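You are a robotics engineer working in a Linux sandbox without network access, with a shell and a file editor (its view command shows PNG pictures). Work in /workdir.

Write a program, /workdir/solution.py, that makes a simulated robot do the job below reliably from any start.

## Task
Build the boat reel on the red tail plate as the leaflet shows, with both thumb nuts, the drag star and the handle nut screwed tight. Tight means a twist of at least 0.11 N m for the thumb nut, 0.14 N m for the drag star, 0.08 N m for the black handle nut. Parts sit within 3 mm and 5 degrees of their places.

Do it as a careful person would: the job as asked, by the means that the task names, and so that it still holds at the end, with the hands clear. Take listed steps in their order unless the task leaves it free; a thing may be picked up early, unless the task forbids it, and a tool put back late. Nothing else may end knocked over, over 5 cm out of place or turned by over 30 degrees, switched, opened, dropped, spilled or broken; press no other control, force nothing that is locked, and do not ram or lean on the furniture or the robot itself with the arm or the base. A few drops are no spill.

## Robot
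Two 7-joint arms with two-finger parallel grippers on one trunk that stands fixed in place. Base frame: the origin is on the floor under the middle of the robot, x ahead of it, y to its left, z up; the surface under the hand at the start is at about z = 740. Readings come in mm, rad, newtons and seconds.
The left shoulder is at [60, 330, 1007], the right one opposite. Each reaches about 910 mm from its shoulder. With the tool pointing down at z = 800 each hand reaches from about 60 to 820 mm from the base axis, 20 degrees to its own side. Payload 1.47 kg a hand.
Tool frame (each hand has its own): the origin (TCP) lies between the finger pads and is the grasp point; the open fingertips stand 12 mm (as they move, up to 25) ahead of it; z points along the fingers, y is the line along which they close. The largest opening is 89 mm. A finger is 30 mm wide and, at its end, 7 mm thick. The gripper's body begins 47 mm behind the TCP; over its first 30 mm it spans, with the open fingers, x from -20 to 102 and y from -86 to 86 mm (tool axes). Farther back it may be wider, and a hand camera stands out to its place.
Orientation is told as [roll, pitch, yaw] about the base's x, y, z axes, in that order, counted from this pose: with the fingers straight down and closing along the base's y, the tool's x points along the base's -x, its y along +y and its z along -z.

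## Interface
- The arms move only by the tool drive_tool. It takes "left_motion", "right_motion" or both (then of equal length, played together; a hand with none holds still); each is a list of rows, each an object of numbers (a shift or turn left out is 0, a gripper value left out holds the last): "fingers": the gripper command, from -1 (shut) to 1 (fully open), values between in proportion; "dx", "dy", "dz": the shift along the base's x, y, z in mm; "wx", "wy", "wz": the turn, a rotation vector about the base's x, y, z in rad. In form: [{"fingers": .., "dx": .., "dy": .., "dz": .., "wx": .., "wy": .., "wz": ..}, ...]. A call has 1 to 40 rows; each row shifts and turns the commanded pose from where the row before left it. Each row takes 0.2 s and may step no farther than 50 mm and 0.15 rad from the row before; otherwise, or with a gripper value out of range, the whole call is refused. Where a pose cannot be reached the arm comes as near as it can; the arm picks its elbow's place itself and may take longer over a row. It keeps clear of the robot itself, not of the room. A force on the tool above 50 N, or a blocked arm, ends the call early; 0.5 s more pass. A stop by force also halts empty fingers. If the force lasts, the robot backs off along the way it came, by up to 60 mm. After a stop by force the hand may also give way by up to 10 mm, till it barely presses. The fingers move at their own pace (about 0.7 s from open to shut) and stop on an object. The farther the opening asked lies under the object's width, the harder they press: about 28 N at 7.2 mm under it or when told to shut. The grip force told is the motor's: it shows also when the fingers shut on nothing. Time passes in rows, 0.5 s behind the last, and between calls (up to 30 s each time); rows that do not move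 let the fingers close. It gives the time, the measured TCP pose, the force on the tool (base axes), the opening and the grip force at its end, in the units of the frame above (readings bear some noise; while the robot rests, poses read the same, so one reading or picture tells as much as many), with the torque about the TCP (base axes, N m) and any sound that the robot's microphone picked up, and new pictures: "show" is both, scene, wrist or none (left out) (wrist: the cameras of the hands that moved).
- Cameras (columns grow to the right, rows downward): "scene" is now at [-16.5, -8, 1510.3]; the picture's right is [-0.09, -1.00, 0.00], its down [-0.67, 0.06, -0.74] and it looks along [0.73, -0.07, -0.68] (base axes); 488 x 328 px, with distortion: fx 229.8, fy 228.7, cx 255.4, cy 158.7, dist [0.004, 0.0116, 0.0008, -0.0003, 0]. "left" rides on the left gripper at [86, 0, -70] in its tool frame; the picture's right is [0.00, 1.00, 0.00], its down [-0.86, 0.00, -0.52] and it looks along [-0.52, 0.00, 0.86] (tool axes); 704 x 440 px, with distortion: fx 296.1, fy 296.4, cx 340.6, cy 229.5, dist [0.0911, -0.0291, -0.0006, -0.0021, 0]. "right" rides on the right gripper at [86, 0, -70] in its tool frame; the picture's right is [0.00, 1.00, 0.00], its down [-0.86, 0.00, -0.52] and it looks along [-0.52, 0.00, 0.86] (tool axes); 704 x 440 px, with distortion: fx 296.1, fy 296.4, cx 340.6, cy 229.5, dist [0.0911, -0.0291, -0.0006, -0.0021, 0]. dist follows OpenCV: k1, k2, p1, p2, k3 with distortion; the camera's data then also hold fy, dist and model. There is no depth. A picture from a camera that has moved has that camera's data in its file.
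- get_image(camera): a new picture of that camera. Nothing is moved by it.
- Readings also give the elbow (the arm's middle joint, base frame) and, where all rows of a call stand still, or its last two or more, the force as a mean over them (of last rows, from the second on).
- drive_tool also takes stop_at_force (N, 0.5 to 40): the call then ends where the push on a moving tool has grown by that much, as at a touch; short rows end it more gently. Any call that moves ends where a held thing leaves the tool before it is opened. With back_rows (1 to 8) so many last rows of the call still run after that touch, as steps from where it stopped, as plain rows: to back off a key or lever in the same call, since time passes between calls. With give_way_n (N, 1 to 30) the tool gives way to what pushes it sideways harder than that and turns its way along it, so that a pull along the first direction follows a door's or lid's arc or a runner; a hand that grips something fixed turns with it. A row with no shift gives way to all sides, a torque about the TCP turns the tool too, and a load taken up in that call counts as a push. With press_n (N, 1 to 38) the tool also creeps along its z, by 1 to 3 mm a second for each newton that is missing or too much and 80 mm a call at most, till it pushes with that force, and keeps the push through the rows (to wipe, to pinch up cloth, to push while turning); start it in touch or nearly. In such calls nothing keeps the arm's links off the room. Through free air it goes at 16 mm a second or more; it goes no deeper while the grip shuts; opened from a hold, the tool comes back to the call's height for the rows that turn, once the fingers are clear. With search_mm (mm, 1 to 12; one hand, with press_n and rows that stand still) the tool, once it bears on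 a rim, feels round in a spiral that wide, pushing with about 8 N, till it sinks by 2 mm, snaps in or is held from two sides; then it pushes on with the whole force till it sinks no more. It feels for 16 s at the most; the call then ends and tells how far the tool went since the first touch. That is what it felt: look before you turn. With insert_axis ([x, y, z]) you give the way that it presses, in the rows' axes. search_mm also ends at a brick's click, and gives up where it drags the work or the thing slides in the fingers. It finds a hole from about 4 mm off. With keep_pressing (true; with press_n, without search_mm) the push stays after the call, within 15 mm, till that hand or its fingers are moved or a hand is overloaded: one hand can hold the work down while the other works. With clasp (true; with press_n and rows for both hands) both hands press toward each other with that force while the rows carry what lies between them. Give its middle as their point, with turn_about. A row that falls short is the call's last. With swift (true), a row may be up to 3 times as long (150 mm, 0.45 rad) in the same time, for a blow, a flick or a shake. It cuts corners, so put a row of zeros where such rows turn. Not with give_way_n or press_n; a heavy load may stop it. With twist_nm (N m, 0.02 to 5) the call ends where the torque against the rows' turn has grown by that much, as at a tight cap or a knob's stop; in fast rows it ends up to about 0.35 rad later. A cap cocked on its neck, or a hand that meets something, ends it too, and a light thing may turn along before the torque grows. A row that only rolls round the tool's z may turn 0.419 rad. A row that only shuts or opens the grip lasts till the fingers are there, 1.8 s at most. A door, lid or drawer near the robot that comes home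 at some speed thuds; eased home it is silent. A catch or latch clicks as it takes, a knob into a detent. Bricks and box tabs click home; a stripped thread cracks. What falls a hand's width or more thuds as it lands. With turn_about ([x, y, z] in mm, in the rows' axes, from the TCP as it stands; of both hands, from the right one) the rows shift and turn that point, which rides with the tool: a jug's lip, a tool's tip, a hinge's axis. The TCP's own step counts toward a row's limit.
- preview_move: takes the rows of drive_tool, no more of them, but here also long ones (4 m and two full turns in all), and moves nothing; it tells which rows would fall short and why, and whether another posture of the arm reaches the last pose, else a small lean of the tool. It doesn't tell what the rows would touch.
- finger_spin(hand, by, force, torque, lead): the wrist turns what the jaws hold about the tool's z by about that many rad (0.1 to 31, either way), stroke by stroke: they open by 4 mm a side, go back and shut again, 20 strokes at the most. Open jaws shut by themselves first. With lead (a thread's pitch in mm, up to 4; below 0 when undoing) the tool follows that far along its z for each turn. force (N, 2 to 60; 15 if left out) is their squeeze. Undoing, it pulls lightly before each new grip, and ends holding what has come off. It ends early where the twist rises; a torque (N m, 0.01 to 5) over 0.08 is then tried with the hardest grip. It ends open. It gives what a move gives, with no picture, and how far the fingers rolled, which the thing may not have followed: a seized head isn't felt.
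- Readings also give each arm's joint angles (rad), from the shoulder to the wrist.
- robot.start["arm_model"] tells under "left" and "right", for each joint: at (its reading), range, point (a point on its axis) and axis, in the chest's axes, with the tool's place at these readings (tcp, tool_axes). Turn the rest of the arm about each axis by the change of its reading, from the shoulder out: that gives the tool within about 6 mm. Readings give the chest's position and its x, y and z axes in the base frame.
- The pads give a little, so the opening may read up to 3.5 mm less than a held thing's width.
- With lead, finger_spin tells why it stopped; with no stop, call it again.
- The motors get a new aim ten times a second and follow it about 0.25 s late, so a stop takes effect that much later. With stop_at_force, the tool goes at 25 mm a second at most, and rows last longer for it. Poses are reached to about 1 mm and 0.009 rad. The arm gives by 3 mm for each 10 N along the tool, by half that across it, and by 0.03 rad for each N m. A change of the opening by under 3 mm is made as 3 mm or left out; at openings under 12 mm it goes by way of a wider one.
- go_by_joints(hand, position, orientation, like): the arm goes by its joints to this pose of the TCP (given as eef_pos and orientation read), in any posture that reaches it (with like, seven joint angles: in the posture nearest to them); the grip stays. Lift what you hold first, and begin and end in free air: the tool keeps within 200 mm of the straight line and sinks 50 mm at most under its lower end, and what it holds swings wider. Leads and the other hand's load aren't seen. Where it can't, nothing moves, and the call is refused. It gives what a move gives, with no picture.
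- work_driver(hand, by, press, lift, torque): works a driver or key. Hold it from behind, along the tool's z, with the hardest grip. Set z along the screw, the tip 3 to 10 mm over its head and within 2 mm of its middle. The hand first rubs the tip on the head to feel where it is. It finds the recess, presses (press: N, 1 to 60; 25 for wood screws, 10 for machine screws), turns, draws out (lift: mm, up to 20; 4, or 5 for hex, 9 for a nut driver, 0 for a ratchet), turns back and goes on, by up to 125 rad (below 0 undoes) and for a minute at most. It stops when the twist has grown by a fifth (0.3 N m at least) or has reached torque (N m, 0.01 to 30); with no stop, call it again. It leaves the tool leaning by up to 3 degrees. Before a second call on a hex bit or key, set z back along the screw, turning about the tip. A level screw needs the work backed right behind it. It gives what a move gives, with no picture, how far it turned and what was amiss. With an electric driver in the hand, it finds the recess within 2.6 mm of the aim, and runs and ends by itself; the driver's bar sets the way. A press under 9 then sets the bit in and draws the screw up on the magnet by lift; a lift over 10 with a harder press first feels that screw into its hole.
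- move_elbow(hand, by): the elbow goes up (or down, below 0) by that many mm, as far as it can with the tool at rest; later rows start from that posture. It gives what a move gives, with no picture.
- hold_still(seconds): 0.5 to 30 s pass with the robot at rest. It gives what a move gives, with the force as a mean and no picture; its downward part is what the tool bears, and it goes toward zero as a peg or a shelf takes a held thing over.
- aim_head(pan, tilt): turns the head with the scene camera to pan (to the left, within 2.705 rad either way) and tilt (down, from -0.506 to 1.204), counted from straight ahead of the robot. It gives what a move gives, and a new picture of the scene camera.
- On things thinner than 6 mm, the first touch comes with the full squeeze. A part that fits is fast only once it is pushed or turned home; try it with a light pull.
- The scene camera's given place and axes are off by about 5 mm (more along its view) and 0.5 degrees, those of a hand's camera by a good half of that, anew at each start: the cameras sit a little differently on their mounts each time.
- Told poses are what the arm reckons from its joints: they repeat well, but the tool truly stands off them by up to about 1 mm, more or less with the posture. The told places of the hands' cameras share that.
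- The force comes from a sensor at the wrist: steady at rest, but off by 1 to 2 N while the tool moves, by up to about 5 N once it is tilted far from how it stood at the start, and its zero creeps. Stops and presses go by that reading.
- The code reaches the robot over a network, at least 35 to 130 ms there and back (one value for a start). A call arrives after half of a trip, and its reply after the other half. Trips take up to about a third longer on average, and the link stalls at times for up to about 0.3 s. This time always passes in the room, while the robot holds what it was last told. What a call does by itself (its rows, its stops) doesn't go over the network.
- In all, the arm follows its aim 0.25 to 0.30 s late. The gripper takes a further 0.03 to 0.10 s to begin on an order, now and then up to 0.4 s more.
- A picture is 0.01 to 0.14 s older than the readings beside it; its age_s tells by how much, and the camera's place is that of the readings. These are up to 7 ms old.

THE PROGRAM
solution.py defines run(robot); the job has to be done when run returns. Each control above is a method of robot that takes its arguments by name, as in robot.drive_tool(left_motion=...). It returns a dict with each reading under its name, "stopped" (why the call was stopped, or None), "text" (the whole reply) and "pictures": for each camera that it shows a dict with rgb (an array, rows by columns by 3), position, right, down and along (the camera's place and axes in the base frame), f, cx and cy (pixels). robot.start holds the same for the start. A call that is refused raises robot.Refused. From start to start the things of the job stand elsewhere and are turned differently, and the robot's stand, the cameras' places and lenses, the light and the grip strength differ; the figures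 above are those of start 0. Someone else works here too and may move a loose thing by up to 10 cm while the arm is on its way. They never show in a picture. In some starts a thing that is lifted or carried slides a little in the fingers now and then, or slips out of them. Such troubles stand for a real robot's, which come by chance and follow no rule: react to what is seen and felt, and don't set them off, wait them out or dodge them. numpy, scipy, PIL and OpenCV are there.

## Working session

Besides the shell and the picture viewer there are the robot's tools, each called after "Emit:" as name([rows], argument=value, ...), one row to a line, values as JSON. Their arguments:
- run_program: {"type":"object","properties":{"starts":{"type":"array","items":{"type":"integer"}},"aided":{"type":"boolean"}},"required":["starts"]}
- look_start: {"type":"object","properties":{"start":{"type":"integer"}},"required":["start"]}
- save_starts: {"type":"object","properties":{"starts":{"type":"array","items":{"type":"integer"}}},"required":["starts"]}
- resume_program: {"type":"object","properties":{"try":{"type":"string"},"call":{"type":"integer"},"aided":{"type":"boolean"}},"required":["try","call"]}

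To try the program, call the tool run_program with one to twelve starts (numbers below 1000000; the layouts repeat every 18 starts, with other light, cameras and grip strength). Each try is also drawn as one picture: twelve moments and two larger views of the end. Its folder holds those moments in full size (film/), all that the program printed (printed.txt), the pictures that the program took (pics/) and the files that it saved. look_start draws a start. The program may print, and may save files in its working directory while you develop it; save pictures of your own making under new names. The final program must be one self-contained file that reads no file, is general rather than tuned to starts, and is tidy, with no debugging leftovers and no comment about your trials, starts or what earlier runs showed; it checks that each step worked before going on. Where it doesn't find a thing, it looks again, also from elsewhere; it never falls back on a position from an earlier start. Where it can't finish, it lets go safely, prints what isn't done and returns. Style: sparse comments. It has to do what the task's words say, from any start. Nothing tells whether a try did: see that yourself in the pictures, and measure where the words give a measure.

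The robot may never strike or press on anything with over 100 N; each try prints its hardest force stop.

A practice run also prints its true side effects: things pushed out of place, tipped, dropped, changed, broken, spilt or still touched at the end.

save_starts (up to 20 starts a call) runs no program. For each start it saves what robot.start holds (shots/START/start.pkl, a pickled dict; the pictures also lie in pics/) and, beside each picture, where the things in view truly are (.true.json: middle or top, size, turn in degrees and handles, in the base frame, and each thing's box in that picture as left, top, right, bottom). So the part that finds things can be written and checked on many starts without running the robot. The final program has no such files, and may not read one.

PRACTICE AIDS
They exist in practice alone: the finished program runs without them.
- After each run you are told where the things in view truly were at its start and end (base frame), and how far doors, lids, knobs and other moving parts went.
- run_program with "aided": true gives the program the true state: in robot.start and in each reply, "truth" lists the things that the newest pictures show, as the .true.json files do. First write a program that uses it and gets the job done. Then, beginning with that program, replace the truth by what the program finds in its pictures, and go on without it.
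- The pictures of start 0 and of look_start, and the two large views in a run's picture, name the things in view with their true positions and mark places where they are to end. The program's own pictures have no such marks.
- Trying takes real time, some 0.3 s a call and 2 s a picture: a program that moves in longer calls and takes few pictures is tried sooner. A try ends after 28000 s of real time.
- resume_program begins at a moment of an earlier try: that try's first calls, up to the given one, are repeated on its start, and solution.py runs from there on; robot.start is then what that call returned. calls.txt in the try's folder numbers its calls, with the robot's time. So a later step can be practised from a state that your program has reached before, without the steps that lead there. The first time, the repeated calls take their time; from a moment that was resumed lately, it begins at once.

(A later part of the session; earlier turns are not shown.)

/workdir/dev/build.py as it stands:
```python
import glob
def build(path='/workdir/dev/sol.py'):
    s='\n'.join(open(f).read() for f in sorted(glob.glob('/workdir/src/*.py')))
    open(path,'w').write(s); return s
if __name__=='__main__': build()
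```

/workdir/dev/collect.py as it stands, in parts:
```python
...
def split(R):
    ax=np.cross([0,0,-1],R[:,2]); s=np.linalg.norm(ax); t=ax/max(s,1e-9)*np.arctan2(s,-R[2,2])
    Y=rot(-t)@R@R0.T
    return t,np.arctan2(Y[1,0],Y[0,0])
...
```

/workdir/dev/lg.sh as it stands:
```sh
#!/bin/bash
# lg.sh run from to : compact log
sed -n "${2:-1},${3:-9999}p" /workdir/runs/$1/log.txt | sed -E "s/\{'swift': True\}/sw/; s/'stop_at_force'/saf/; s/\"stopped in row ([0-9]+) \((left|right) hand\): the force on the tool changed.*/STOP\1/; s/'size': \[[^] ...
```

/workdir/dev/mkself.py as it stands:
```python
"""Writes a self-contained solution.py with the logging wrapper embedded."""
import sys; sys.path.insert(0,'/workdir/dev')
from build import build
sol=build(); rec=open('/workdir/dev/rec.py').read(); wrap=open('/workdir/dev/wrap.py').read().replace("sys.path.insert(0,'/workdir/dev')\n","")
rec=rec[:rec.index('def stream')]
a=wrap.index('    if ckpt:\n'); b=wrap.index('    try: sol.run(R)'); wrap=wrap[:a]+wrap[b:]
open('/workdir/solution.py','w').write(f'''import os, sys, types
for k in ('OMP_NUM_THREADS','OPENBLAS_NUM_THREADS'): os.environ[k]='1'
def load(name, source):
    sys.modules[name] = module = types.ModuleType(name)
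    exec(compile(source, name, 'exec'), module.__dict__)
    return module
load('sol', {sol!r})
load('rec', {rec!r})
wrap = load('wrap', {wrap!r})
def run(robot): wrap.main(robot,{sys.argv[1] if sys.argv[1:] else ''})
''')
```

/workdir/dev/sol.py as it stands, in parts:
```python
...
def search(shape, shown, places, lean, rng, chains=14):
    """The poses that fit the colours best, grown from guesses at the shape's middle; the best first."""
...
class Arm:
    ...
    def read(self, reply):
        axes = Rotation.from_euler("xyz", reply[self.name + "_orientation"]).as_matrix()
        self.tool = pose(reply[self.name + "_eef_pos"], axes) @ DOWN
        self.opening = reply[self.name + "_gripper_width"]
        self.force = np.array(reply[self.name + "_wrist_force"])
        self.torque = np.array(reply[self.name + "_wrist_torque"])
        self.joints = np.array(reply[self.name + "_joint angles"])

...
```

```bash
cd /workdir
cat > /tmp/ti.py <<'EOF'
import sys,glob,re
for d in sorted(glob.glob('runs/%s*'%sys.argv[1])):
    part=None; out=[]; M=None; L=open(d+'/log.txt').read().split('\n'); print(d)
    for i,l in enumerate(L):
        if l.startswith('# FIT'): part=' '.join(l.split()[2:-2])
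        if part!=sys.argv[2]: continue
        if l.startswith('# STROKES'): print('  ',l[10:])
        m=re.search(r'\[[-\d.]+ [-\d.]+ ([\d.]+)\|.*F\[([-\d. ]+)\] M\[[-\d.]+ [-\d.]+ ([-\d.]+)\] w([\d.]+) g(\d+)',l)
        if m and not l.startswith('#'):
            if m.group(5)=='0': idle=m.group(3)
            M=m
        if l.startswith('# stroke') and '/0.08' in l: out.append('%d'%round(100*float(M.group(3))))
        if l.startswith('# TIGHTEN'): print('    z%s g%s idle%s'%(M.group(1),M.group(5),idle),' '.join(out),'=>',l.split()[-1]); out=[]
EOF
python3 /tmp/ti.py 022 "thumb nut"
```

```text
runs/022_start54
   ('left', '60 deg', '[726 50 863 ln8 sp638 ro1.1]')
    z863.4 g28 idle0.00 3 4 4 4 4 7 8 9 7 8 6 5 6 => 0.090
    z862.3 g28 idle-0.03 3 1 4 6 7 5 4 9 9 11 8 4 5 => 0.137
    z862.4 g28 idle-0.03 6 4 3 4 7 8 7 7 8 9 11 9 7 => 0.140
   ('left', '120 deg', '[649 49 861 ln0 sp585 ro1.0]')
    z861.4 g28 idle0.01 6 5 10 9 9 7 9 11 11 15 12 9 6 5 8 12 9 9 9 10 11 => 0.141
runs/022_start55
   ('right', '120 deg', '[631 -46 862 ln0 sp570 ro1.1]')
    z862.0 g28 idle0.01 6 6 5 6 7 6 8 8 10 10 10 11 10 9 9 13 12 12 12 11 9 7 8 => 0.121
    z861.7 g28 idle0.01 12 9 6 8 9 8 9 11 9 12 10 10 11 7 8 9 11 9 8 => 0.111
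    z861.9 g27 idle0.01 12 14 14 11 9 7 8 10 10 10 7 7 11 10 10 10 6 9 10 => 0.129
   ('right', '120 deg', '[551 -51 862 ln0 sp499 ro0.0]')
    z862.0 g27 idle0.00 5 4 5 4 6 5 5 7 6 6 9 5 7 8 7 6 7 11 12 8 8 6 6 => 0.121
    z861.9 g28 idle0.01 9 9 7 7 12 7 10 11 11 13 10 9 7 4 7 9 8 8 7 => 0.119
    z862.2 g28 idle0.01 10 14 12 7 5 7 13 8 7 9 9 11 9 9 9 7 9 7 10 => 0.129
runs/022_start56
   ('right', '120 deg', '[680 3 862 ln0 sp636 ro1.1]')
    z862.0 g28 idle0.02 6 5 6 9 8 8 8 9 10 10 10 14 12 16 12 9 8 9 10 10 9 10 => 0.139
    z862.3 g28 idle0.01 10 11 11 12 13 11 11 11 7 11 10 12 10 10 11 13 12 11 9 => 0.117
    z862.0 g28 idle0.01 10 10 10 10 10 10 12 19 10 11 8 10 11 11 14 10 12 12 12 => 0.173
   ('right', '120 deg', '[600 1 862 ln0 sp567 ro-0.0]')
    z862.4 g28 idle0.02 4 5 5 5 5 7 6 => 0.051
    z862.1 g28 idle0.02 6 6 6 7 7 8 11 9 9 10 10 11 12 15 9 5 8 7 15 12 12 9 9 11 => 0.129
    z861.8 g28 idle0.01 8 11 10 9 11 13 11 11 11 8 11 12 11 11 9 12 13 12 14 => 0.132
    z862.1 g28 idle0.01 8 10 10 12 12 9 12 18 16 13 6 10 12 11 11 11 12 12 13 => 0.176
runs/022_start57
   ('right', '83 deg', '[726 -2 862 ln12 sp635 ro0.8]')
    z862.1 g28 idle0.02 7 8 9 9 7 8 9 10 11 11 11 15 13 14 11 12 8 8 => 0.135
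    z862.4 g28 idle0.05 9 10 8 11 11 11 6 9 9 10 10 9 9 9 10 11 11 10 => 0.066
    z862.3 g28 idle0.03 10 12 9 12 10 13 13 12 10 8 9 9 11 10 10 9 10 => 0.102
   ('right', '120 deg', '[648 -1 860 ln0 sp606 ro0.0]')
    z860.2 g28 idle0.03 6 6 6 6 6 6 8 => 0.049
    z860.4 g28 idle0.03 9 8 9 8 9 10 10 11 11 10 11 7 9 11 10 10 11 13 14 => 0.109
    z859.6 g28 idle0.02 12 9 10 8 9 9 10 9 11 15 13 13 10 7 8 10 11 9 11 => 0.129
    z859.9 g28 idle0.03 13 10 8 10 2 5 11 14 10 12 11 15 15 11 9 8 9 10 10 => 0.114
runs/022_start58
   ('right', '120 deg', '[681 2 861 ln0 sp636 ro1.1]')
    z861.4 g28 idle0.00 5 5 6 5 7 8 8 8 11 8 9 9 7 7 4 5 5 7 6 6 10 => 0.108
    z860.7 g28 idle0.00 6 8 11 13 9 6 5 6 9 7 7 7 8 9 8 9 5 4 6 => 0.121
    z860.6 g28 idle0.00 7 8 6 9 9 8 6 5 5 5 7 7 6 7 8 9 7 7 3 => 0.087
   ('right', '120 deg', '[600 -1 861 ln0 sp566 ro-0.0]')
    z861.3 g28 idle-0.01 2 3 3 3 4 3 3 => 0.051
    z860.9 g28 idle-0.01 3 6 5 5 5 4 5 5 6 5 5 8 5 3 4 1 6 3 6 6 => 0.088
    z861.5 g27 idle-0.01 7 5 6 10 6 4 3 3 4 6 6 6 2 8 9 5 8 0 5 => 0.110
    z860.8 g29 idle-0.01 7 7 8 6 7 10 5 5 3 5 4 5 6 4 7 8 7 5 3 => 0.111
runs/022_start59
   ('right', '120 deg', '[629 -46 861 ln0 sp569 ro1.1]')
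    z861.2 g21 idle0.00 4 5 5 5 5 5 5 => 0.049
    z861.5 g21 idle0.00 7 4 3 6 4 5 5 5 7 9 7 7 7 5 4 4 6 5 5 => 0.089
    z861.9 g21 idle-0.01 6 7 7 6 6 2 5 7 7 5 5 6 10 7 6 5 4 6 7 => 0.109
    z861.3 g22 idle0.00 6 6 10 7 8 6 6 5 7 9 7 7 6 8 8 7 5 2 6 => 0.092
    z861.2 g20 idle0.00 6 7 6 6 8 7 7 6 3 6 8 7 7 7 6 8 9 6 6 => 0.090
    z861.3 g21 idle-0.02 5 8 6 5 5 7 7 8 6 5 6 6 7 7 6 7 8 9 7 => 0.109
    z861.3 g21 idle0.00 4 4 9 7 8 7 8 12 9 8 8 4 6 8 8 7 7 8 8 9 7 => 0.119
   ('right', '120 deg', '[549 -50 861 ln0 sp498 ro0.0]')
    z862.1 g21 idle0.00 1 2 3 3 4 5 7 8 7 5 6 7 8 8 9 6 7 6 1 6 5 7 7 7 7 => 0.082
    z861.9 g21 idle0.00 5 6 6 5 5 5 7 7 5 4 6 5 7 8 5 6 7 8 6 6 => 0.078
    z861.4 g21 idle0.00 4 3 6 5 6 5 5 6 5 7 5 5 5 7 5 5 3 9 6 6 5 => 0.087
    z861.3 g21 idle-0.01 5 4 2 5 8 5 4 6 8 8 10 4 1 5 7 7 7 5 10 => 0.109
    z861.5 g21 idle-0.01 5 7 5 2 5 5 7 4 6 10 7 5 7 1 5 6 6 4 5 => 0.101
    z861.5 g20 idle-0.01 7 6 5 5 5 5 3 4 2 3 5 8 4 2 -1 2 4 5 4 => 0.084
runs/022_start61
   ('right', '120 deg', '[680 -97 862 ln0 sp595 ro1.2]')
    z862.6 g28 idle0.00 4 6 5 5 6 6 6 10 7 8 10 10 9 7 7 5 7 8 7 7 => 0.099
    z861.8 g28 idle0.00 10 6 9 11 9 8 3 7 8 7 7 8 7 9 13 8 7 5 5 => 0.127
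    z861.3 g27 idle0.00 6 7 8 9 13 9 8 6 6 6 8 7 9 7 8 10 9 8 8 => 0.122
   ('right', '120 deg', '[600 -100 862 ln0 sp522 ro0.1]')
    z861.9 g28 idle0.01 6 3 4 6 6 6 9 4 9 5 10 12 7 7 5 6 4 5 6 6 8 8 5 8 11 => 0.101
    z861.7 g28 idle0.00 7 6 6 8 8 9 8 7 5 4 4 5 5 6 6 13 9 7 8 => 0.123
    z861.7 g28 idle-0.01 0 7 6 8 8 7 11 11 7 7 2 8 6 7 7 7 12 7 9 6 => 0.129
runs/022_start63
   ('right', '98 deg', '[730 -51 863 ln8 sp636 ro1.0]')
    z863.0 g22 idle0.01 5 7 7 7 8 7 10 9 8 3 3 6 8 8 6 6 10 7 8 6 => 0.090
    z863.2 g22 idle0.02 6 4 8 8 7 7 7 8 10 8 7 6 4 7 5 6 6 6 6 9 9 => 0.080
    z863.2 g22 idle0.01 10 10 5 6 7 7 7 8 7 8 11 8 6 3 5 8 7 6 6 => 0.100
    z863.0 g22 idle0.01 9 12 9 8 3 7 6 7 7 7 8 7 9 6 3 6 6 6 7 => 0.110
   ('right', '120 deg', '[650 -50 861 ln0 sp586 ro0.1]')
    z861.4 g22 idle0.00 4 5 4 3 5 4 5 => 0.049
    z861.7 g21 idle0.00 4 2 5 5 6 3 5 5 6 5 5 5 5 3 4 5 3 5 5 5 6 6 4 => 0.060
    z861.9 g22 idle0.00 5 6 7 6 4 1 4 4 3 5 4 8 5 7 6 4 4 4 6 5 => 0.080
    z861.6 g22 idle0.00 4 4 6 7 8 5 3 5 4 10 4 4 9 6 7 6 3 5 5 6 6 => 0.094
    z861.4 g22 idle0.00 6 5 4 8 8 5 6 2 2 6 7 6 3 6 8 7 5 4 3 => 0.080
    z860.9 g22 idle0.00 5 5 3 5 8 9 9 6 -3 4 6 6 4 5 7 8 9 6 1 4 7 5 4 => 0.088
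    z861.8 g22 idle-0.01 4 6 6 6 6 6 7 5 4 2 4 8 5 8 6 7 8 6 1 2 => 0.087
runs/022_start68
runs/022_start71
   ('right', '120 deg', '[628 -47 860 ln0 sp567 ro1.1]')
    z859.9 g28 idle-0.02 2 3 3 5 5 5 7 8 11 6 8 8 9 9 9 11 8 7 5 7 8 5 => 0.130
    z859.9 g27 idle-0.02 5 7 8 8 6 8 8 8 7 3 5 8 8 8 8 8 9 10 12 => 0.139
    z860.0 g28 idle-0.02 8 5 6 8 8 8 6 8 8 10 9 8 6 5 7 8 8 11 8 => 0.129
   ('right', '120 deg', '[548 -50 860 ln0 sp497 ro0.0]')
    z860.2 g28 idle-0.02 3 3 3 3 2 4 3 4 6 4 5 5 6 9 7 9 8 6 7 10 9 5 7 7 => 0.115
    z860.4 g28 idle-0.01 5 6 7 7 8 7 8 4 6 8 9 7 10 9 9 9 12 7 7 => 0.122
    z860.5 g28 idle0.00 8 7 10 7 8 9 11 8 7 5 9 9 10 7 8 8 10 10 11 => 0.110
```

```bash
cd /workdir; n=$(grep -n "FIT handle nut" runs/022_start58/log.txt | cut -d: -f1); dev/lg.sh 022_start58 $n $((n+75)) 200
```

```text
# FIT handle nut call 653
654 1377.3 handle_nut  sw r[529.2 -388.0 816.6|0.160 -0.255 1.988] F[-0.3 -0.2 -0.6] M[0.05 -0.05 -0.03] w89.0 g0 
655 1379.8 handle_nut  sw r[521.4 -400.9 815.3|0.044 -0.065 -2.283] F[-0.6 -0.6 -0.1] M[0.11 -0.11 0.00] w89.0 g0 
656 1383.8 handle_nut  sw r[530.4 -408.2 814.6|0.117 -0.378 0.840] F[-1.1 -0.7 -0.7] M[0.14 -0.19 -0.05] w89.0 g0 
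# INSPECT 1s handle nut True [523.4 -409.2 747.4] t0 y141
# PLAN 1s handle nut right  c0.3 [523 -409 768 ln0 sp394 ro0.5] [641 -24 897 ln0 sp597 ro0.8] goal z869 t0 tipz 3.0
657 1387.9 handle_nut  sw r[523.1 -408.2 822.2|0 0 -2.773] F[-0.4 -0.3 -0.4] M[0.05 -0.08 -0.02] w30.1 g0 
658 1390.0 handle_nut  {saf: 5} r[522.8 -408.9 789.2|0 0 -2.777] F[-0.3 -0.4 -0.1] M[0.07 -0.07 -0.02] w30.1 g0 
659 1392.4 handle_nut  {saf: 4} r[522.1 -409.1 767.4|0 0 -2.777] F[-0.5 -0.4 -0.4] M[0.07 -0.10 -0.01] w30.1 g0 
660 1393.4 handle_nut   r[522.3 -409.1 767.4|0 0 -2.777] F[-0.3 -0.5 -0.2] M[0.07 -0.08 -0.02] w18.2 g28 
661 1396.4 handle_nut   r[522.4 -409.1 802.6|0 0 -2.777] F[-0.4 -0.6 -0.4] M[0.10 -0.08 -0.02] w18.2 g28 
# PICK True
662 1400.4 handle_nut  sw r[639.2 -24.1 913.4|0 0 -1.847] F[-0.4 -0.3 -0.5] M[0.06 -0.09 -0.01] w18.2 g28 
# GRIP moved 0.4 1.4 0.0 -0.0 -0.0 0.0 e0.68 n35 [639.3 -25.0 893.4] t0 y-166
# REEL [641.9 -0.6 752.0] y-0.6
663 1401.5 handle_nut   r[641.2 -22.7 909.7|0 0 -1.847] F[-0.4 -0.6 -0.2] M[0.11 -0.08 -0.02] w18.2 g28 
664 1402.3 handle_nut   r[641.2 -23.0 908.9|0 0 -1.847] F[-0.3 -0.7 -0.2] M[0.12 -0.07 -0.01] w18.2 g28 
665 1404.1 handle_nut  {saf: 3.5} r[640.9 -23.2 903.6|0 0 -1.847] F[-1.8 -1.4 0.3] M[0.04 -0.02 -0.01] w18.2 g28 [STOP6
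# peck h7.2 at -0.6 -0.6 F -1.8 -1.4 0.3 STOP
666 1405.3 handle_nut   r[640.8 -24.1 904.0|0 0 -1.845] F[0.0 1.9 -2.6] M[0.15 -0.08 -0.01] w18.2 g28 
667 1406.8 handle_nut   r[641.6 -21.8 904.6|0 0 -1.847] F[-1.3 -3.2 -1.2] M[0.00 0.00 -0.01] w18.2 g28 
668 1407.8 handle_nut   r[641.1 -22.7 904.1|0 0 -1.846] F[-1.8 -1.9 -1.3] M[0.09 -0.07 -0.03] w18.2 g28 
# CAUGHT True h7.7
669 1411.2 handle_nut  {'swift': False} r[641.6 -23.7 903.4|0 0 2.840] F[-1.6 -3.3 1.2] M[0.05 -0.05 0.01] w18.2 g28 
# stroke 1.60/1.60 0.13   641.2 -23.5 F -1.6 -3.3 1.2
# BITES True w-0.2 False
# INSERT True h7.0
670 1412.2 handle_nut   r[641.5 -22.7 903.1|0 0 2.840] F[-0.4 -0.4 -0.2] M[0.08 -0.09 -0.01] w26.9 g0 
671 1413.6 handle_nut   r[641.0 -22.9 921.4|0 0 2.840] F[-0.4 -0.6 -0.2] M[0.10 -0.09 -0.02] w26.9 g0 
# STROKES ('left', '225 deg', '[642 -24 900 ln0 sp621 ro1.7]')
672 1416.7 handle_nut  sw r[539.4 -459.6 980.4|0 0 -3.133] F[-0.1 -0.3 -0.2] M[0.05 -0.03 -0.02] w26.9 g0 
673 1420.0 handle_nut  sw l[641.8 -24.1 918.5|0 0 -1.977] F[0.0 -1.0 0.1] M[0.17 0.01 -0.02] w26.2 g0 
# REEL [641.1 -0.5 752.0] y-0.6
674 1421.9 handle_nut  {saf: 4} l[641.2 -24.3 908.8|0 0 -1.979] F[0.2 -0.6 0.1] M[0.11 0.04 -0.02] w26.2 g0 
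675 1422.9 handle_nut   l[640.7 -24.3 908.4|0 0 -1.979] F[-2.3 0.0 0.2] M[0.16 0.01 -0.01] w18.2 g28 
676 1427.5 handle_nut  {'swift': True, 'twist_nm': 0.08} l[640.6 -23.5 907.9|0 0 0.376] F[-0.2 -0.8 0.4] M[0.06 -0.03 -0.03] w18.2 g28 
# stroke 3.93/3.92 0.28 0.08  640.7 -23.5 F -0.2 -0.8 0.4
677 1429.3 handle_nut   l[640.6 -23.5 907.8|0 0 0.376] F[-0.1 -0.7 0.1] M[0.12 0.00 -0.01] w26.9 g0 
678 1432.5 handle_nut  sw l[640.7 -24.2 908.3|0 0 -1.976] F[0.1 -0.8 0.2] M[0.12 0.03 -0.02] w26.9 g0 
679 1433.5 handle_nut   l[641.4 -25.1 913.9|0 0 -1.976] F[-1.3 -1.2 6.8] M[0.18 0.03 -0.01] w0.0 g23 
680 1435.2 handle_nut   l[641.3 -25.0 913.8|0 0 -1.976] F[0.0 -1.1 0.2] M[0.18 0.00 -0.03] w26.9 g0 
681 1436.8 handle_nut   l[641.4 -23.7 935.4|0 0 -1.976] F[-0.2 -0.9 0.2] M[0.15 -0.03 -0.02] w26.9 g0 
# SCREWED False [640.9 -23.5 876.4] t0 y-113
682 1440.4 handle_nut  sw l[540.6 458.9 980.7|0 0 -3.140] F[0.0 -0.4 0.1] M[0.08 0.01 -0.02] w26.9 g0 
683 1443.6 handle_nut  sw l[454.4 464.3 930.0|0 0 -3.140] F[-0.2 -0.7 0.1] M[0.10 -0.02 -0.03] w12.8 g0 r[454.3 -35.6 929.7|0 0 -3.140] F[-0.2 -0.3 -0.2] M[0.05 -0.07 -0.02] w12.8 g0 
684 1446.2 handle_nut  sw l[454.1 296.4 930.5|0 0 -3.140] F[0.1 -0.8 0.3] M[0.13 0.03 -0.02] w12.8 g0 r[454.4 -203.6 929.9|0 0 -3.140] F[-0.2 -0.3 -0.2] M[0.06 -0.05 -0.02] w12.8 g0 
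685 1448.0 handle_nut  sw l[454.5 125.4 930.5|0 0 3.136] F[0.0 -1.0 0.1] M[0.17 0.00 -0.02] w12.8 g0 r[454.0 -374.7 929.9|0 0 -3.140] F[-0.2 -0.4 0.0] M[0.08 -0.05 -0.02] w12.8 g0 
686 1449.3 handle_nut  sw l[542.9 125.2 905.0|0 0.351 -3.140] F[0.1 -0.7 0.4] M[0.11 0.04 -0.02] w12.8 g0 r[543.4 -374.4 904.8|0 0.349 -3.138] F[-0.7 -1.2 -0.1] M[0.18 -0.13 0.05] w12.8 g0 
687 1451.1 handle_nut  sw l[543.3 295.7 905.4|0 0.353 -3.140] F[0.2 -0.6 0.0] M[0.12 0.03 0.00] w12.8 g0 r[543.5 -204.7 904.1|0 0.351 -3.140] F[-0.5 -1.1 -0.2] M[0.17 -0.10 0.04] w12.8 g0 
688 1453.6 handle_nut  sw l[543.2 464.0 904.6|0 0.353 -3.140] F[0.0 -0.9 0.0] M[0.16 0.01 0.00] w12.8 g0 r[543.7 -34.6 905.1|0 0.353 -3.142] F[-0.4 -1.2 0.0] M[0.18 -0.08 0.05] w12.8 g0 
689 1455.4 handle_nut  sw l[617.7 464.7 896.8|0 0.499 3.136] F[-0.1 -0.6 -0.4] M[0.11 -0.03 -0.02] w12.8 g0 r[618.6 -35.2 898.9|0 0.504 3.136] F[-3.0 -0.8 2.3] M[0.23 -0.19 0.11] w11.2 g8 
690 1456.9 handle_nut  sw l[617.8 297.1 896.3|0 0.498 3.138] F[-0.1 0.2 -0.5] M[0.03 -0.04 -0.05] w12.8 g0 r[617.6 -202.2 896.5|0 0.497 -3.138] F[-1.0 0.0 -0.5] M[0.06 -0.18 0.01] w12.5 g0 ['stopped i
691 1458.8 handle_nut  sw l[618.4 125.3 897.1|0 0.499 3.138] F[-0.1 -0.7 -0.1] M[0.12 -0.02 0.01] w12.8 g0 r[618.2 -375.1 897.6|0 0.499 -3.142] F[-0.7 -1.5 0.0] M[0.22 -0.12 0.09] w12.5 g0 
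692 1460.2 handle_nut  sw l[714.0 124.8 897.6|0 0.499 3.138] F[-0.4 -0.9 -0.1] M[0.13 -0.05 0.01] w12.8 g0 r[713.6 -375.1 897.0|0 0.498 3.142] F[-0.5 -1.5 0.0] M[0.20 -0.10 0.09] w12.5 g0 
693 1462.0 handle_nut  sw l[713.2 295.0 897.6|0 0.499 -3.138] F[-0.1 -0.7 0.3] M[0.12 0.02 -0.01] w12.8 g0 r[713.1 -205.6 897.0|0 0.498 3.142] F[-0.3 -1.3 0.1] M[0.17 -0.05 0.07] w12.5 g0 
694 1464.5 handle_nut  sw l[712.9 466.3 897.0|0 0.499 -3.138] F[-0.1 -0.9 -0.1] M[0.15 0.00 0.01] w12.8 g0 r[713.3 -34.7 897.5|0 0.498 3.142] F[-0.4 -1.2 -0.1] M[0.17 -0.08 0.07] w12.5 g0 
695 1466.5 handle_nut  sw l[653.8 465.1 938.2|0 0.499 -3.138] F[-0.3 -0.7 -0.2] M[0.13 -0.04 0.00] w12.8 g0 r[653.6 -34.3 937.3|0 0.501 -3.142] F[-0.8 -1.5 -0.2] M[0.21 -0.15 0.09] w12.5 g0 
696 1469.2 handle_nut  sw l[540.8 459.7 980.2|0 0 -3.138] F[-0.2 -0.5 -0.1] M[0.08 -0.02 -0.03] w89.0 g0 r[539.2 -461.1 979.8|0 0 -3.141] F[-0.4 -0.5 -0.2] M[0.09 -0.09 -0.02] w89.0 g0 
697 1474.0 handle_nut  sw r[706.8 -162.8 833.6|0.220 0.162 -2.585] F[-6.8 -2.8 25.8] M[1.07 0.31 0.33] w82.9 g0 
698 1475.2 handle_nut  sw r[712.5 -162.9 840.7|0.210 0.180 -2.583] F[0.3 -4.2 9.5] M[0.36 -0.02 0.03] w84.8 g0 ['stops so far: 1, the hardest at 52 N', 'stopped in row 2 (right hand): the force on the
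699 1477.4 handle_nut  sw r[536.1 -459.6 971.9|0.012 -0.016 -3.142] F[0.0 -0.4 -0.4] M[0.07 -0.03 -0.02] w81.9 g0 ['stops so far: 1, the hardest at 52 N']
700 1478.6 handle_nut go_by_joints {'position': [540.0, -460.0, 980.0], 'orientation': [0, 0, 3.141592653589793], 'like': [-0.23, 0.2, 0, 1.8, 0, 1.2, -0.2]} r[539.8 -459.7 979.9|0 0 -3.142] F[0.0 -0.
701 1481.3 handle_nut  sw r[705.1 -166.2 822.5|0.232 0.136 -2.592] F[-3.0 -3.3 12.9] M[0.68 0.22 0.16] w87.0 g0 ['stops so far: 1, the hardest at 52 N']
# GO FAILED [702 -168 812 ln16 sp544 ro0.1] 0.27 0.69 0.03 1.54 -0.31 0.74 -0.03
702 1483.6 handle_nut  sw r[686.8 -233.3 851.3|-0.358 -0.168 2.932] F[-0.8 -0.4 -0.3] M[0.08 -0.13 -0.07] w89.0 g0 ['stops so far: 1, the hardest at 52 N']
703 1484.7 handle_nut  sw r[689.0 -231.0 861.1|-0.360 -0.152 2.934] F[-0.8 -0.3 -0.5] M[0.08 -0.14 -0.07] w89.0 g0 ['stops so far: 1, the hardest at 52 N']
704 1487.2 handle_nut  sw r[684.5 -175.8 835.7|0.613 0 -2.704] F[0.8 -1.1 0.4] M[0.18 0.09 -0.04] w89.0 g0 ['stops so far: 1, the hardest at 52 N']
705 1490.4 handle_nut  sw r[670.2 -136.1 840.3|-0.193 0.018 1.728] F[-0.3 -0.7 -0.3] M[0.12 -0.09 0.01] w89.0 g0 ['stops so far: 1, the hardest at 52 N']
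# INSPECT 4s handle nut False None
706 1496.1 handle_nut  sw r[539.7 -459.8 979.8|0 0 -3.142] F[-0.2 -0.5 -0.1] M[0.09 -0.06 -0.01] w89.0 g0 ['stops so far: 1, the hardest at 52 N']
707 1499.1 handle_nut  sw l[454.2 375.3 929.9|0 0 -3.136] F[-0.1 -0.7 0.1] M[0.11 -0.01 -0.01] w12.5 g0 r[454.9 -126.5 930.1|0 0 -3.136] F[-0.1 -0.5 0.1] M[0.09 -0.04 -0.01] w12.8 g0 ['stops so far: 1
708 1501.6 handle_nut  sw l[453.6 204.6 930.4|0 0 3.142] F[-0.6 -0.6 0.0] M[0.11 -0.08 -0.02] w12.5 g0 r[454.3 -294.2 930.3|0 0 3.142] F[0.0 -0.6 0.0] M[0.11 -0.02 -0.02] w12.8 g0 ['stops so far: 1, t
709 1504.0 handle_nut  sw l[454.1 35.5 930.3|0 0 3.142] F[-0.4 -0.6 0.2] M[0.09 -0.05 -0.02] w12.5 g0 r[454.0 -465.7 930.1|0 0 3.142] F[0.0 -0.7 0.2] M[0.12 -0.03 -0.02] w12.8 g0 ['stops so far: 1, th
710 1505.3 handle_nut  sw l[543.7 35.1 904.9|0 0.347 -3.138] F[-0.3 -0.8 0.3] M[0.14 -0.01 0.01] w12.5 g0 r[543.4 -464.8 904.7|0 0.344 -3.140] F[-0.2 -1.0 0.0] M[0.15 -0.06 0.04] w12.8 g0 ['stops so f
711 1507.2 handle_nut  sw l[543.4 205.5 904.7|0 0.350 -3.140] F[0.0 -0.8 0.0] M[0.13 0.01 -0.01] w12.5 g0 r[542.6 -294.9 904.8|0 0.352 -3.142] F[-0.5 -1.0 0.1] M[0.16 -0.10 0.04] w12.8 g0 ['stops so f
712 1509.0 handle_nut  sw l[543.4 375.7 904.5|0 0.351 3.141] F[-0.3 -0.9 0.1] M[0.14 -0.04 0.01] w12.5 g0 r[542.9 -125.3 904.9|0 0.352 -3.142] F[-0.6 -1.6 0.0] M[0.23 -0.09 0.07] w12.8 g0 ['stops so f
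```

```bash
cd /workdir; ls; wc -l src/*; cat dev/ns.sh; dev/ns.sh 022_start68 | tail -60
```

```text
alltrue.txt
dev
pics
runs
shots
solution.py
src
start0
v
  208 src/a_geometry.py
  107 src/b_models.py
  207 src/c_vision.py
  225 src/d_finding.py
  177 src/e_arms.py
  254 src/f_plans.py
  211 src/g_bench.py
  356 src/h_job.py
 1745 total
#!/bin/bash
# ns.sh run [width] : the notes only
grep '^#' /workdir/runs/$1/log.txt | cut -c3-${2:-170}
HEIGHT -0.7096133587695022 [590.3 -74.3 822.7] t0 y-60
FIT spacer call 147
INSPECT 1s spacer True [482.2 -323.1 748.7] t104 y80
PLAN 1s spacer right PARK c14.2 [472 -322 768 ln4 sp352 ro-0.1] [432 -4 773 ln18 sp498 ro0.1] goal z752 t90 tipz 23.0
PICK True
GRIP moved 0.5 -0.2 0.0 0.0 -0.0 0.0 e0.65 n49 [434.4 0.0 777.3] t90 y143
INSPECT 1s spacer True [433.6 -1.3 748.8] t103 y-82
PLAN 1s spacer left PARK c14.0 [426 -10 768 ln2 sp419 ro-1.5] [431 -6 774 ln12 sp419 ro-1.6] goal z752 t90 tipz 23.0
PICK True
GRIP moved -0.7 -0.3 0.0 0.0 -0.0 0.0 e0.82 n31 [434.2 0.2 776.0] t90 y-29
INSPECT 1s spacer True [433.0 -0.8 748.6] t104 y-27
PLAN 1s spacer right PARK c13.9 [427 -12 768 ln2 sp404 ro0.4] [429 -4 774 ln12 sp470 ro-0.1] goal z752 t90 tipz 23.0
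PICK True
GRIP moved -0.2 0.5 0.0 -0.0 0.0 -0.0 e0.66 n50 [435.1 -1.0 778.1] t90 y-52
INSPECT 1s spacer True [434.0 -1.5 748.2] t104 y-178
PLAN 1s spacer left PARK c14.9 [427 -10 771 ln6 sp445 ro1.5] [431 3 777 ln12 sp472 ro0.1] goal z752 t90 tipz 20.5
PICK True
GRIP moved 0.3 -0.3 0.0 -0.0 -0.0 0.0 e0.76 n49 [433.5 -0.9 777.3] t90 y52
INSPECT 1s spacer True [432.1 -2.6 748.1] t104 y78
PLAN 1s spacer left PARK c14.1 [424 5 770 ln7 sp427 ro0.0] [432 4 776 ln18 sp498 ro-0.2] goal z752 t90 tipz 23.0
PICK True
GRIP moved -0.5 0.1 0.0 -0.0 -0.0 0.0 e0.83 n49 [434.8 0.1 777.2] t90 y38
INSPECT 1s spacer True [436.3 1.4 748.5] t105 y-112
PLAN 1s spacer left PARK c14.0 [431 14 770 ln6 sp407 ro-0.4] [429 4 777 ln12 sp470 ro0.1] goal z752 t90 tipz 23.0
PICK True
GRIP moved 0.3 0.0 0.0 0.0 0.0 0.0 e0.78 n49 [434.6 -0.4 776.3] t90 y-127
INSPECT 1s spacer True [435.4 2.6 748.8] t104 y71
PLAN 1s spacer right PARK c13.6 [427 10 771 ln4 sp423 ro-1.4] [431 -3 776 ln18 sp499 ro-0.1] goal z752 t90 tipz 23.0
PICK True
GRIP moved 0.7 -0.5 0.0 -0.0 -0.0 0.0 e0.56 n49 [434.4 -0.9 778.1] t90 y128
INSPECT 1s spacer True [432.3 -2.3 747.8] t104 y106
PLAN 1s spacer right PARK c13.5 [425 -9 770 ln5 sp428 ro-0.0] [432 -4 776 ln18 sp498 ro0.2] goal z752 t90 tipz 23.0
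PICK True
GRIP moved -0.1 -0.4 0.0 -0.0 -0.0 -0.0 e0.68 n49 [434.5 0.4 777.7] t90 y143
INSPECT 1s spacer True [434.9 -1.2 748.9] t104 y-60
PLAN 1s spacer right PARK c14.0 [429 -9 770 ln10 sp457 ro0.2] [432 -4 775 ln24 sp525 ro0.1] goal z752 t90 tipz 25.5
PICK True
GRIP moved -0.0 0.2 0.0 0.0 0.0 0.0 e0.66 n48 [435.1 0.1 776.9] t90 y-37
INSPECT 1s spacer True [435.1 -1.4 748.3] t103 y-130
PLAN 1s spacer right PARK c13.8 [428 -11 768 ln2 sp405 ro0.2] [430 -5 774 ln12 sp470 ro0.1] goal z752 t90 tipz 23.0
PICK True
GRIP moved 0.7 0.3 0.0 0.0 -0.0 0.0 e0.67 n50 [435.0 0.5 778.1] t90 y-57
INSPECT 1s spacer True [434.9 -1.1 748.4] t107 y-5
PLAN 1s spacer right PARK c15.1 [428 -6 769 ln8 sp444 ro-0.0] [434 -2 775 ln24 sp527 ro0.1] goal z752 t90 tipz 23.0
PICK True
GRIP moved -0.1 -0.2 0.0 -0.0 0.0 0.0 e0.69 n47 [435.5 -0.1 777.0] t90 y-37
INSPECT 1s spacer True [435.1 -2.2 748.8] t102 y159
PLAN 1s spacer right PARK c14.1 [433 -15 771 ln10 sp430 ro0.6] [429 -4 777 ln12 sp470 ro-0.1] goal z752 t90 tipz 23.0
PICK True
GRIP moved 0.2 -0.3 0.0 0.0 -0.0 -0.0 e0.60 n50 [435.5 -0.2 778.5] t90 y128
INSPECT 1s spacer True [434.9 -2.9 748.3] t103 y-67
PLAN 1s spacer left PARK c15.1 [426 -8 770 ln6 sp414 ro-1.9] [433 -4 776 ln18 sp410 ro-1.6] goal z752 t90 tipz 23.0
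PICK True
GRIP moved 0.2 0.3 -0.0 -0.0 -0.0 0.0 e0.76 n31 [434.7 -1.1 777.8] t90 y-22
INSPECT 1s spacer True [435.7 -2.0 748.1] t104 y155
PLAN 1s spacer right PARK c14.3 [432 -14 767 ln2 sp405 ro0.6] [429 -4 774 ln12 sp470 ro-0.1] goal z752 t90 tipz 23.0
PICK True
GRIP moved -0.3 -1.1 0.0 -0.0 -0.0 0.0 e0.64 n50 [435.5 0.2 778.9] t90 y128
Traceback (most recent call last):
END cpu 90
```

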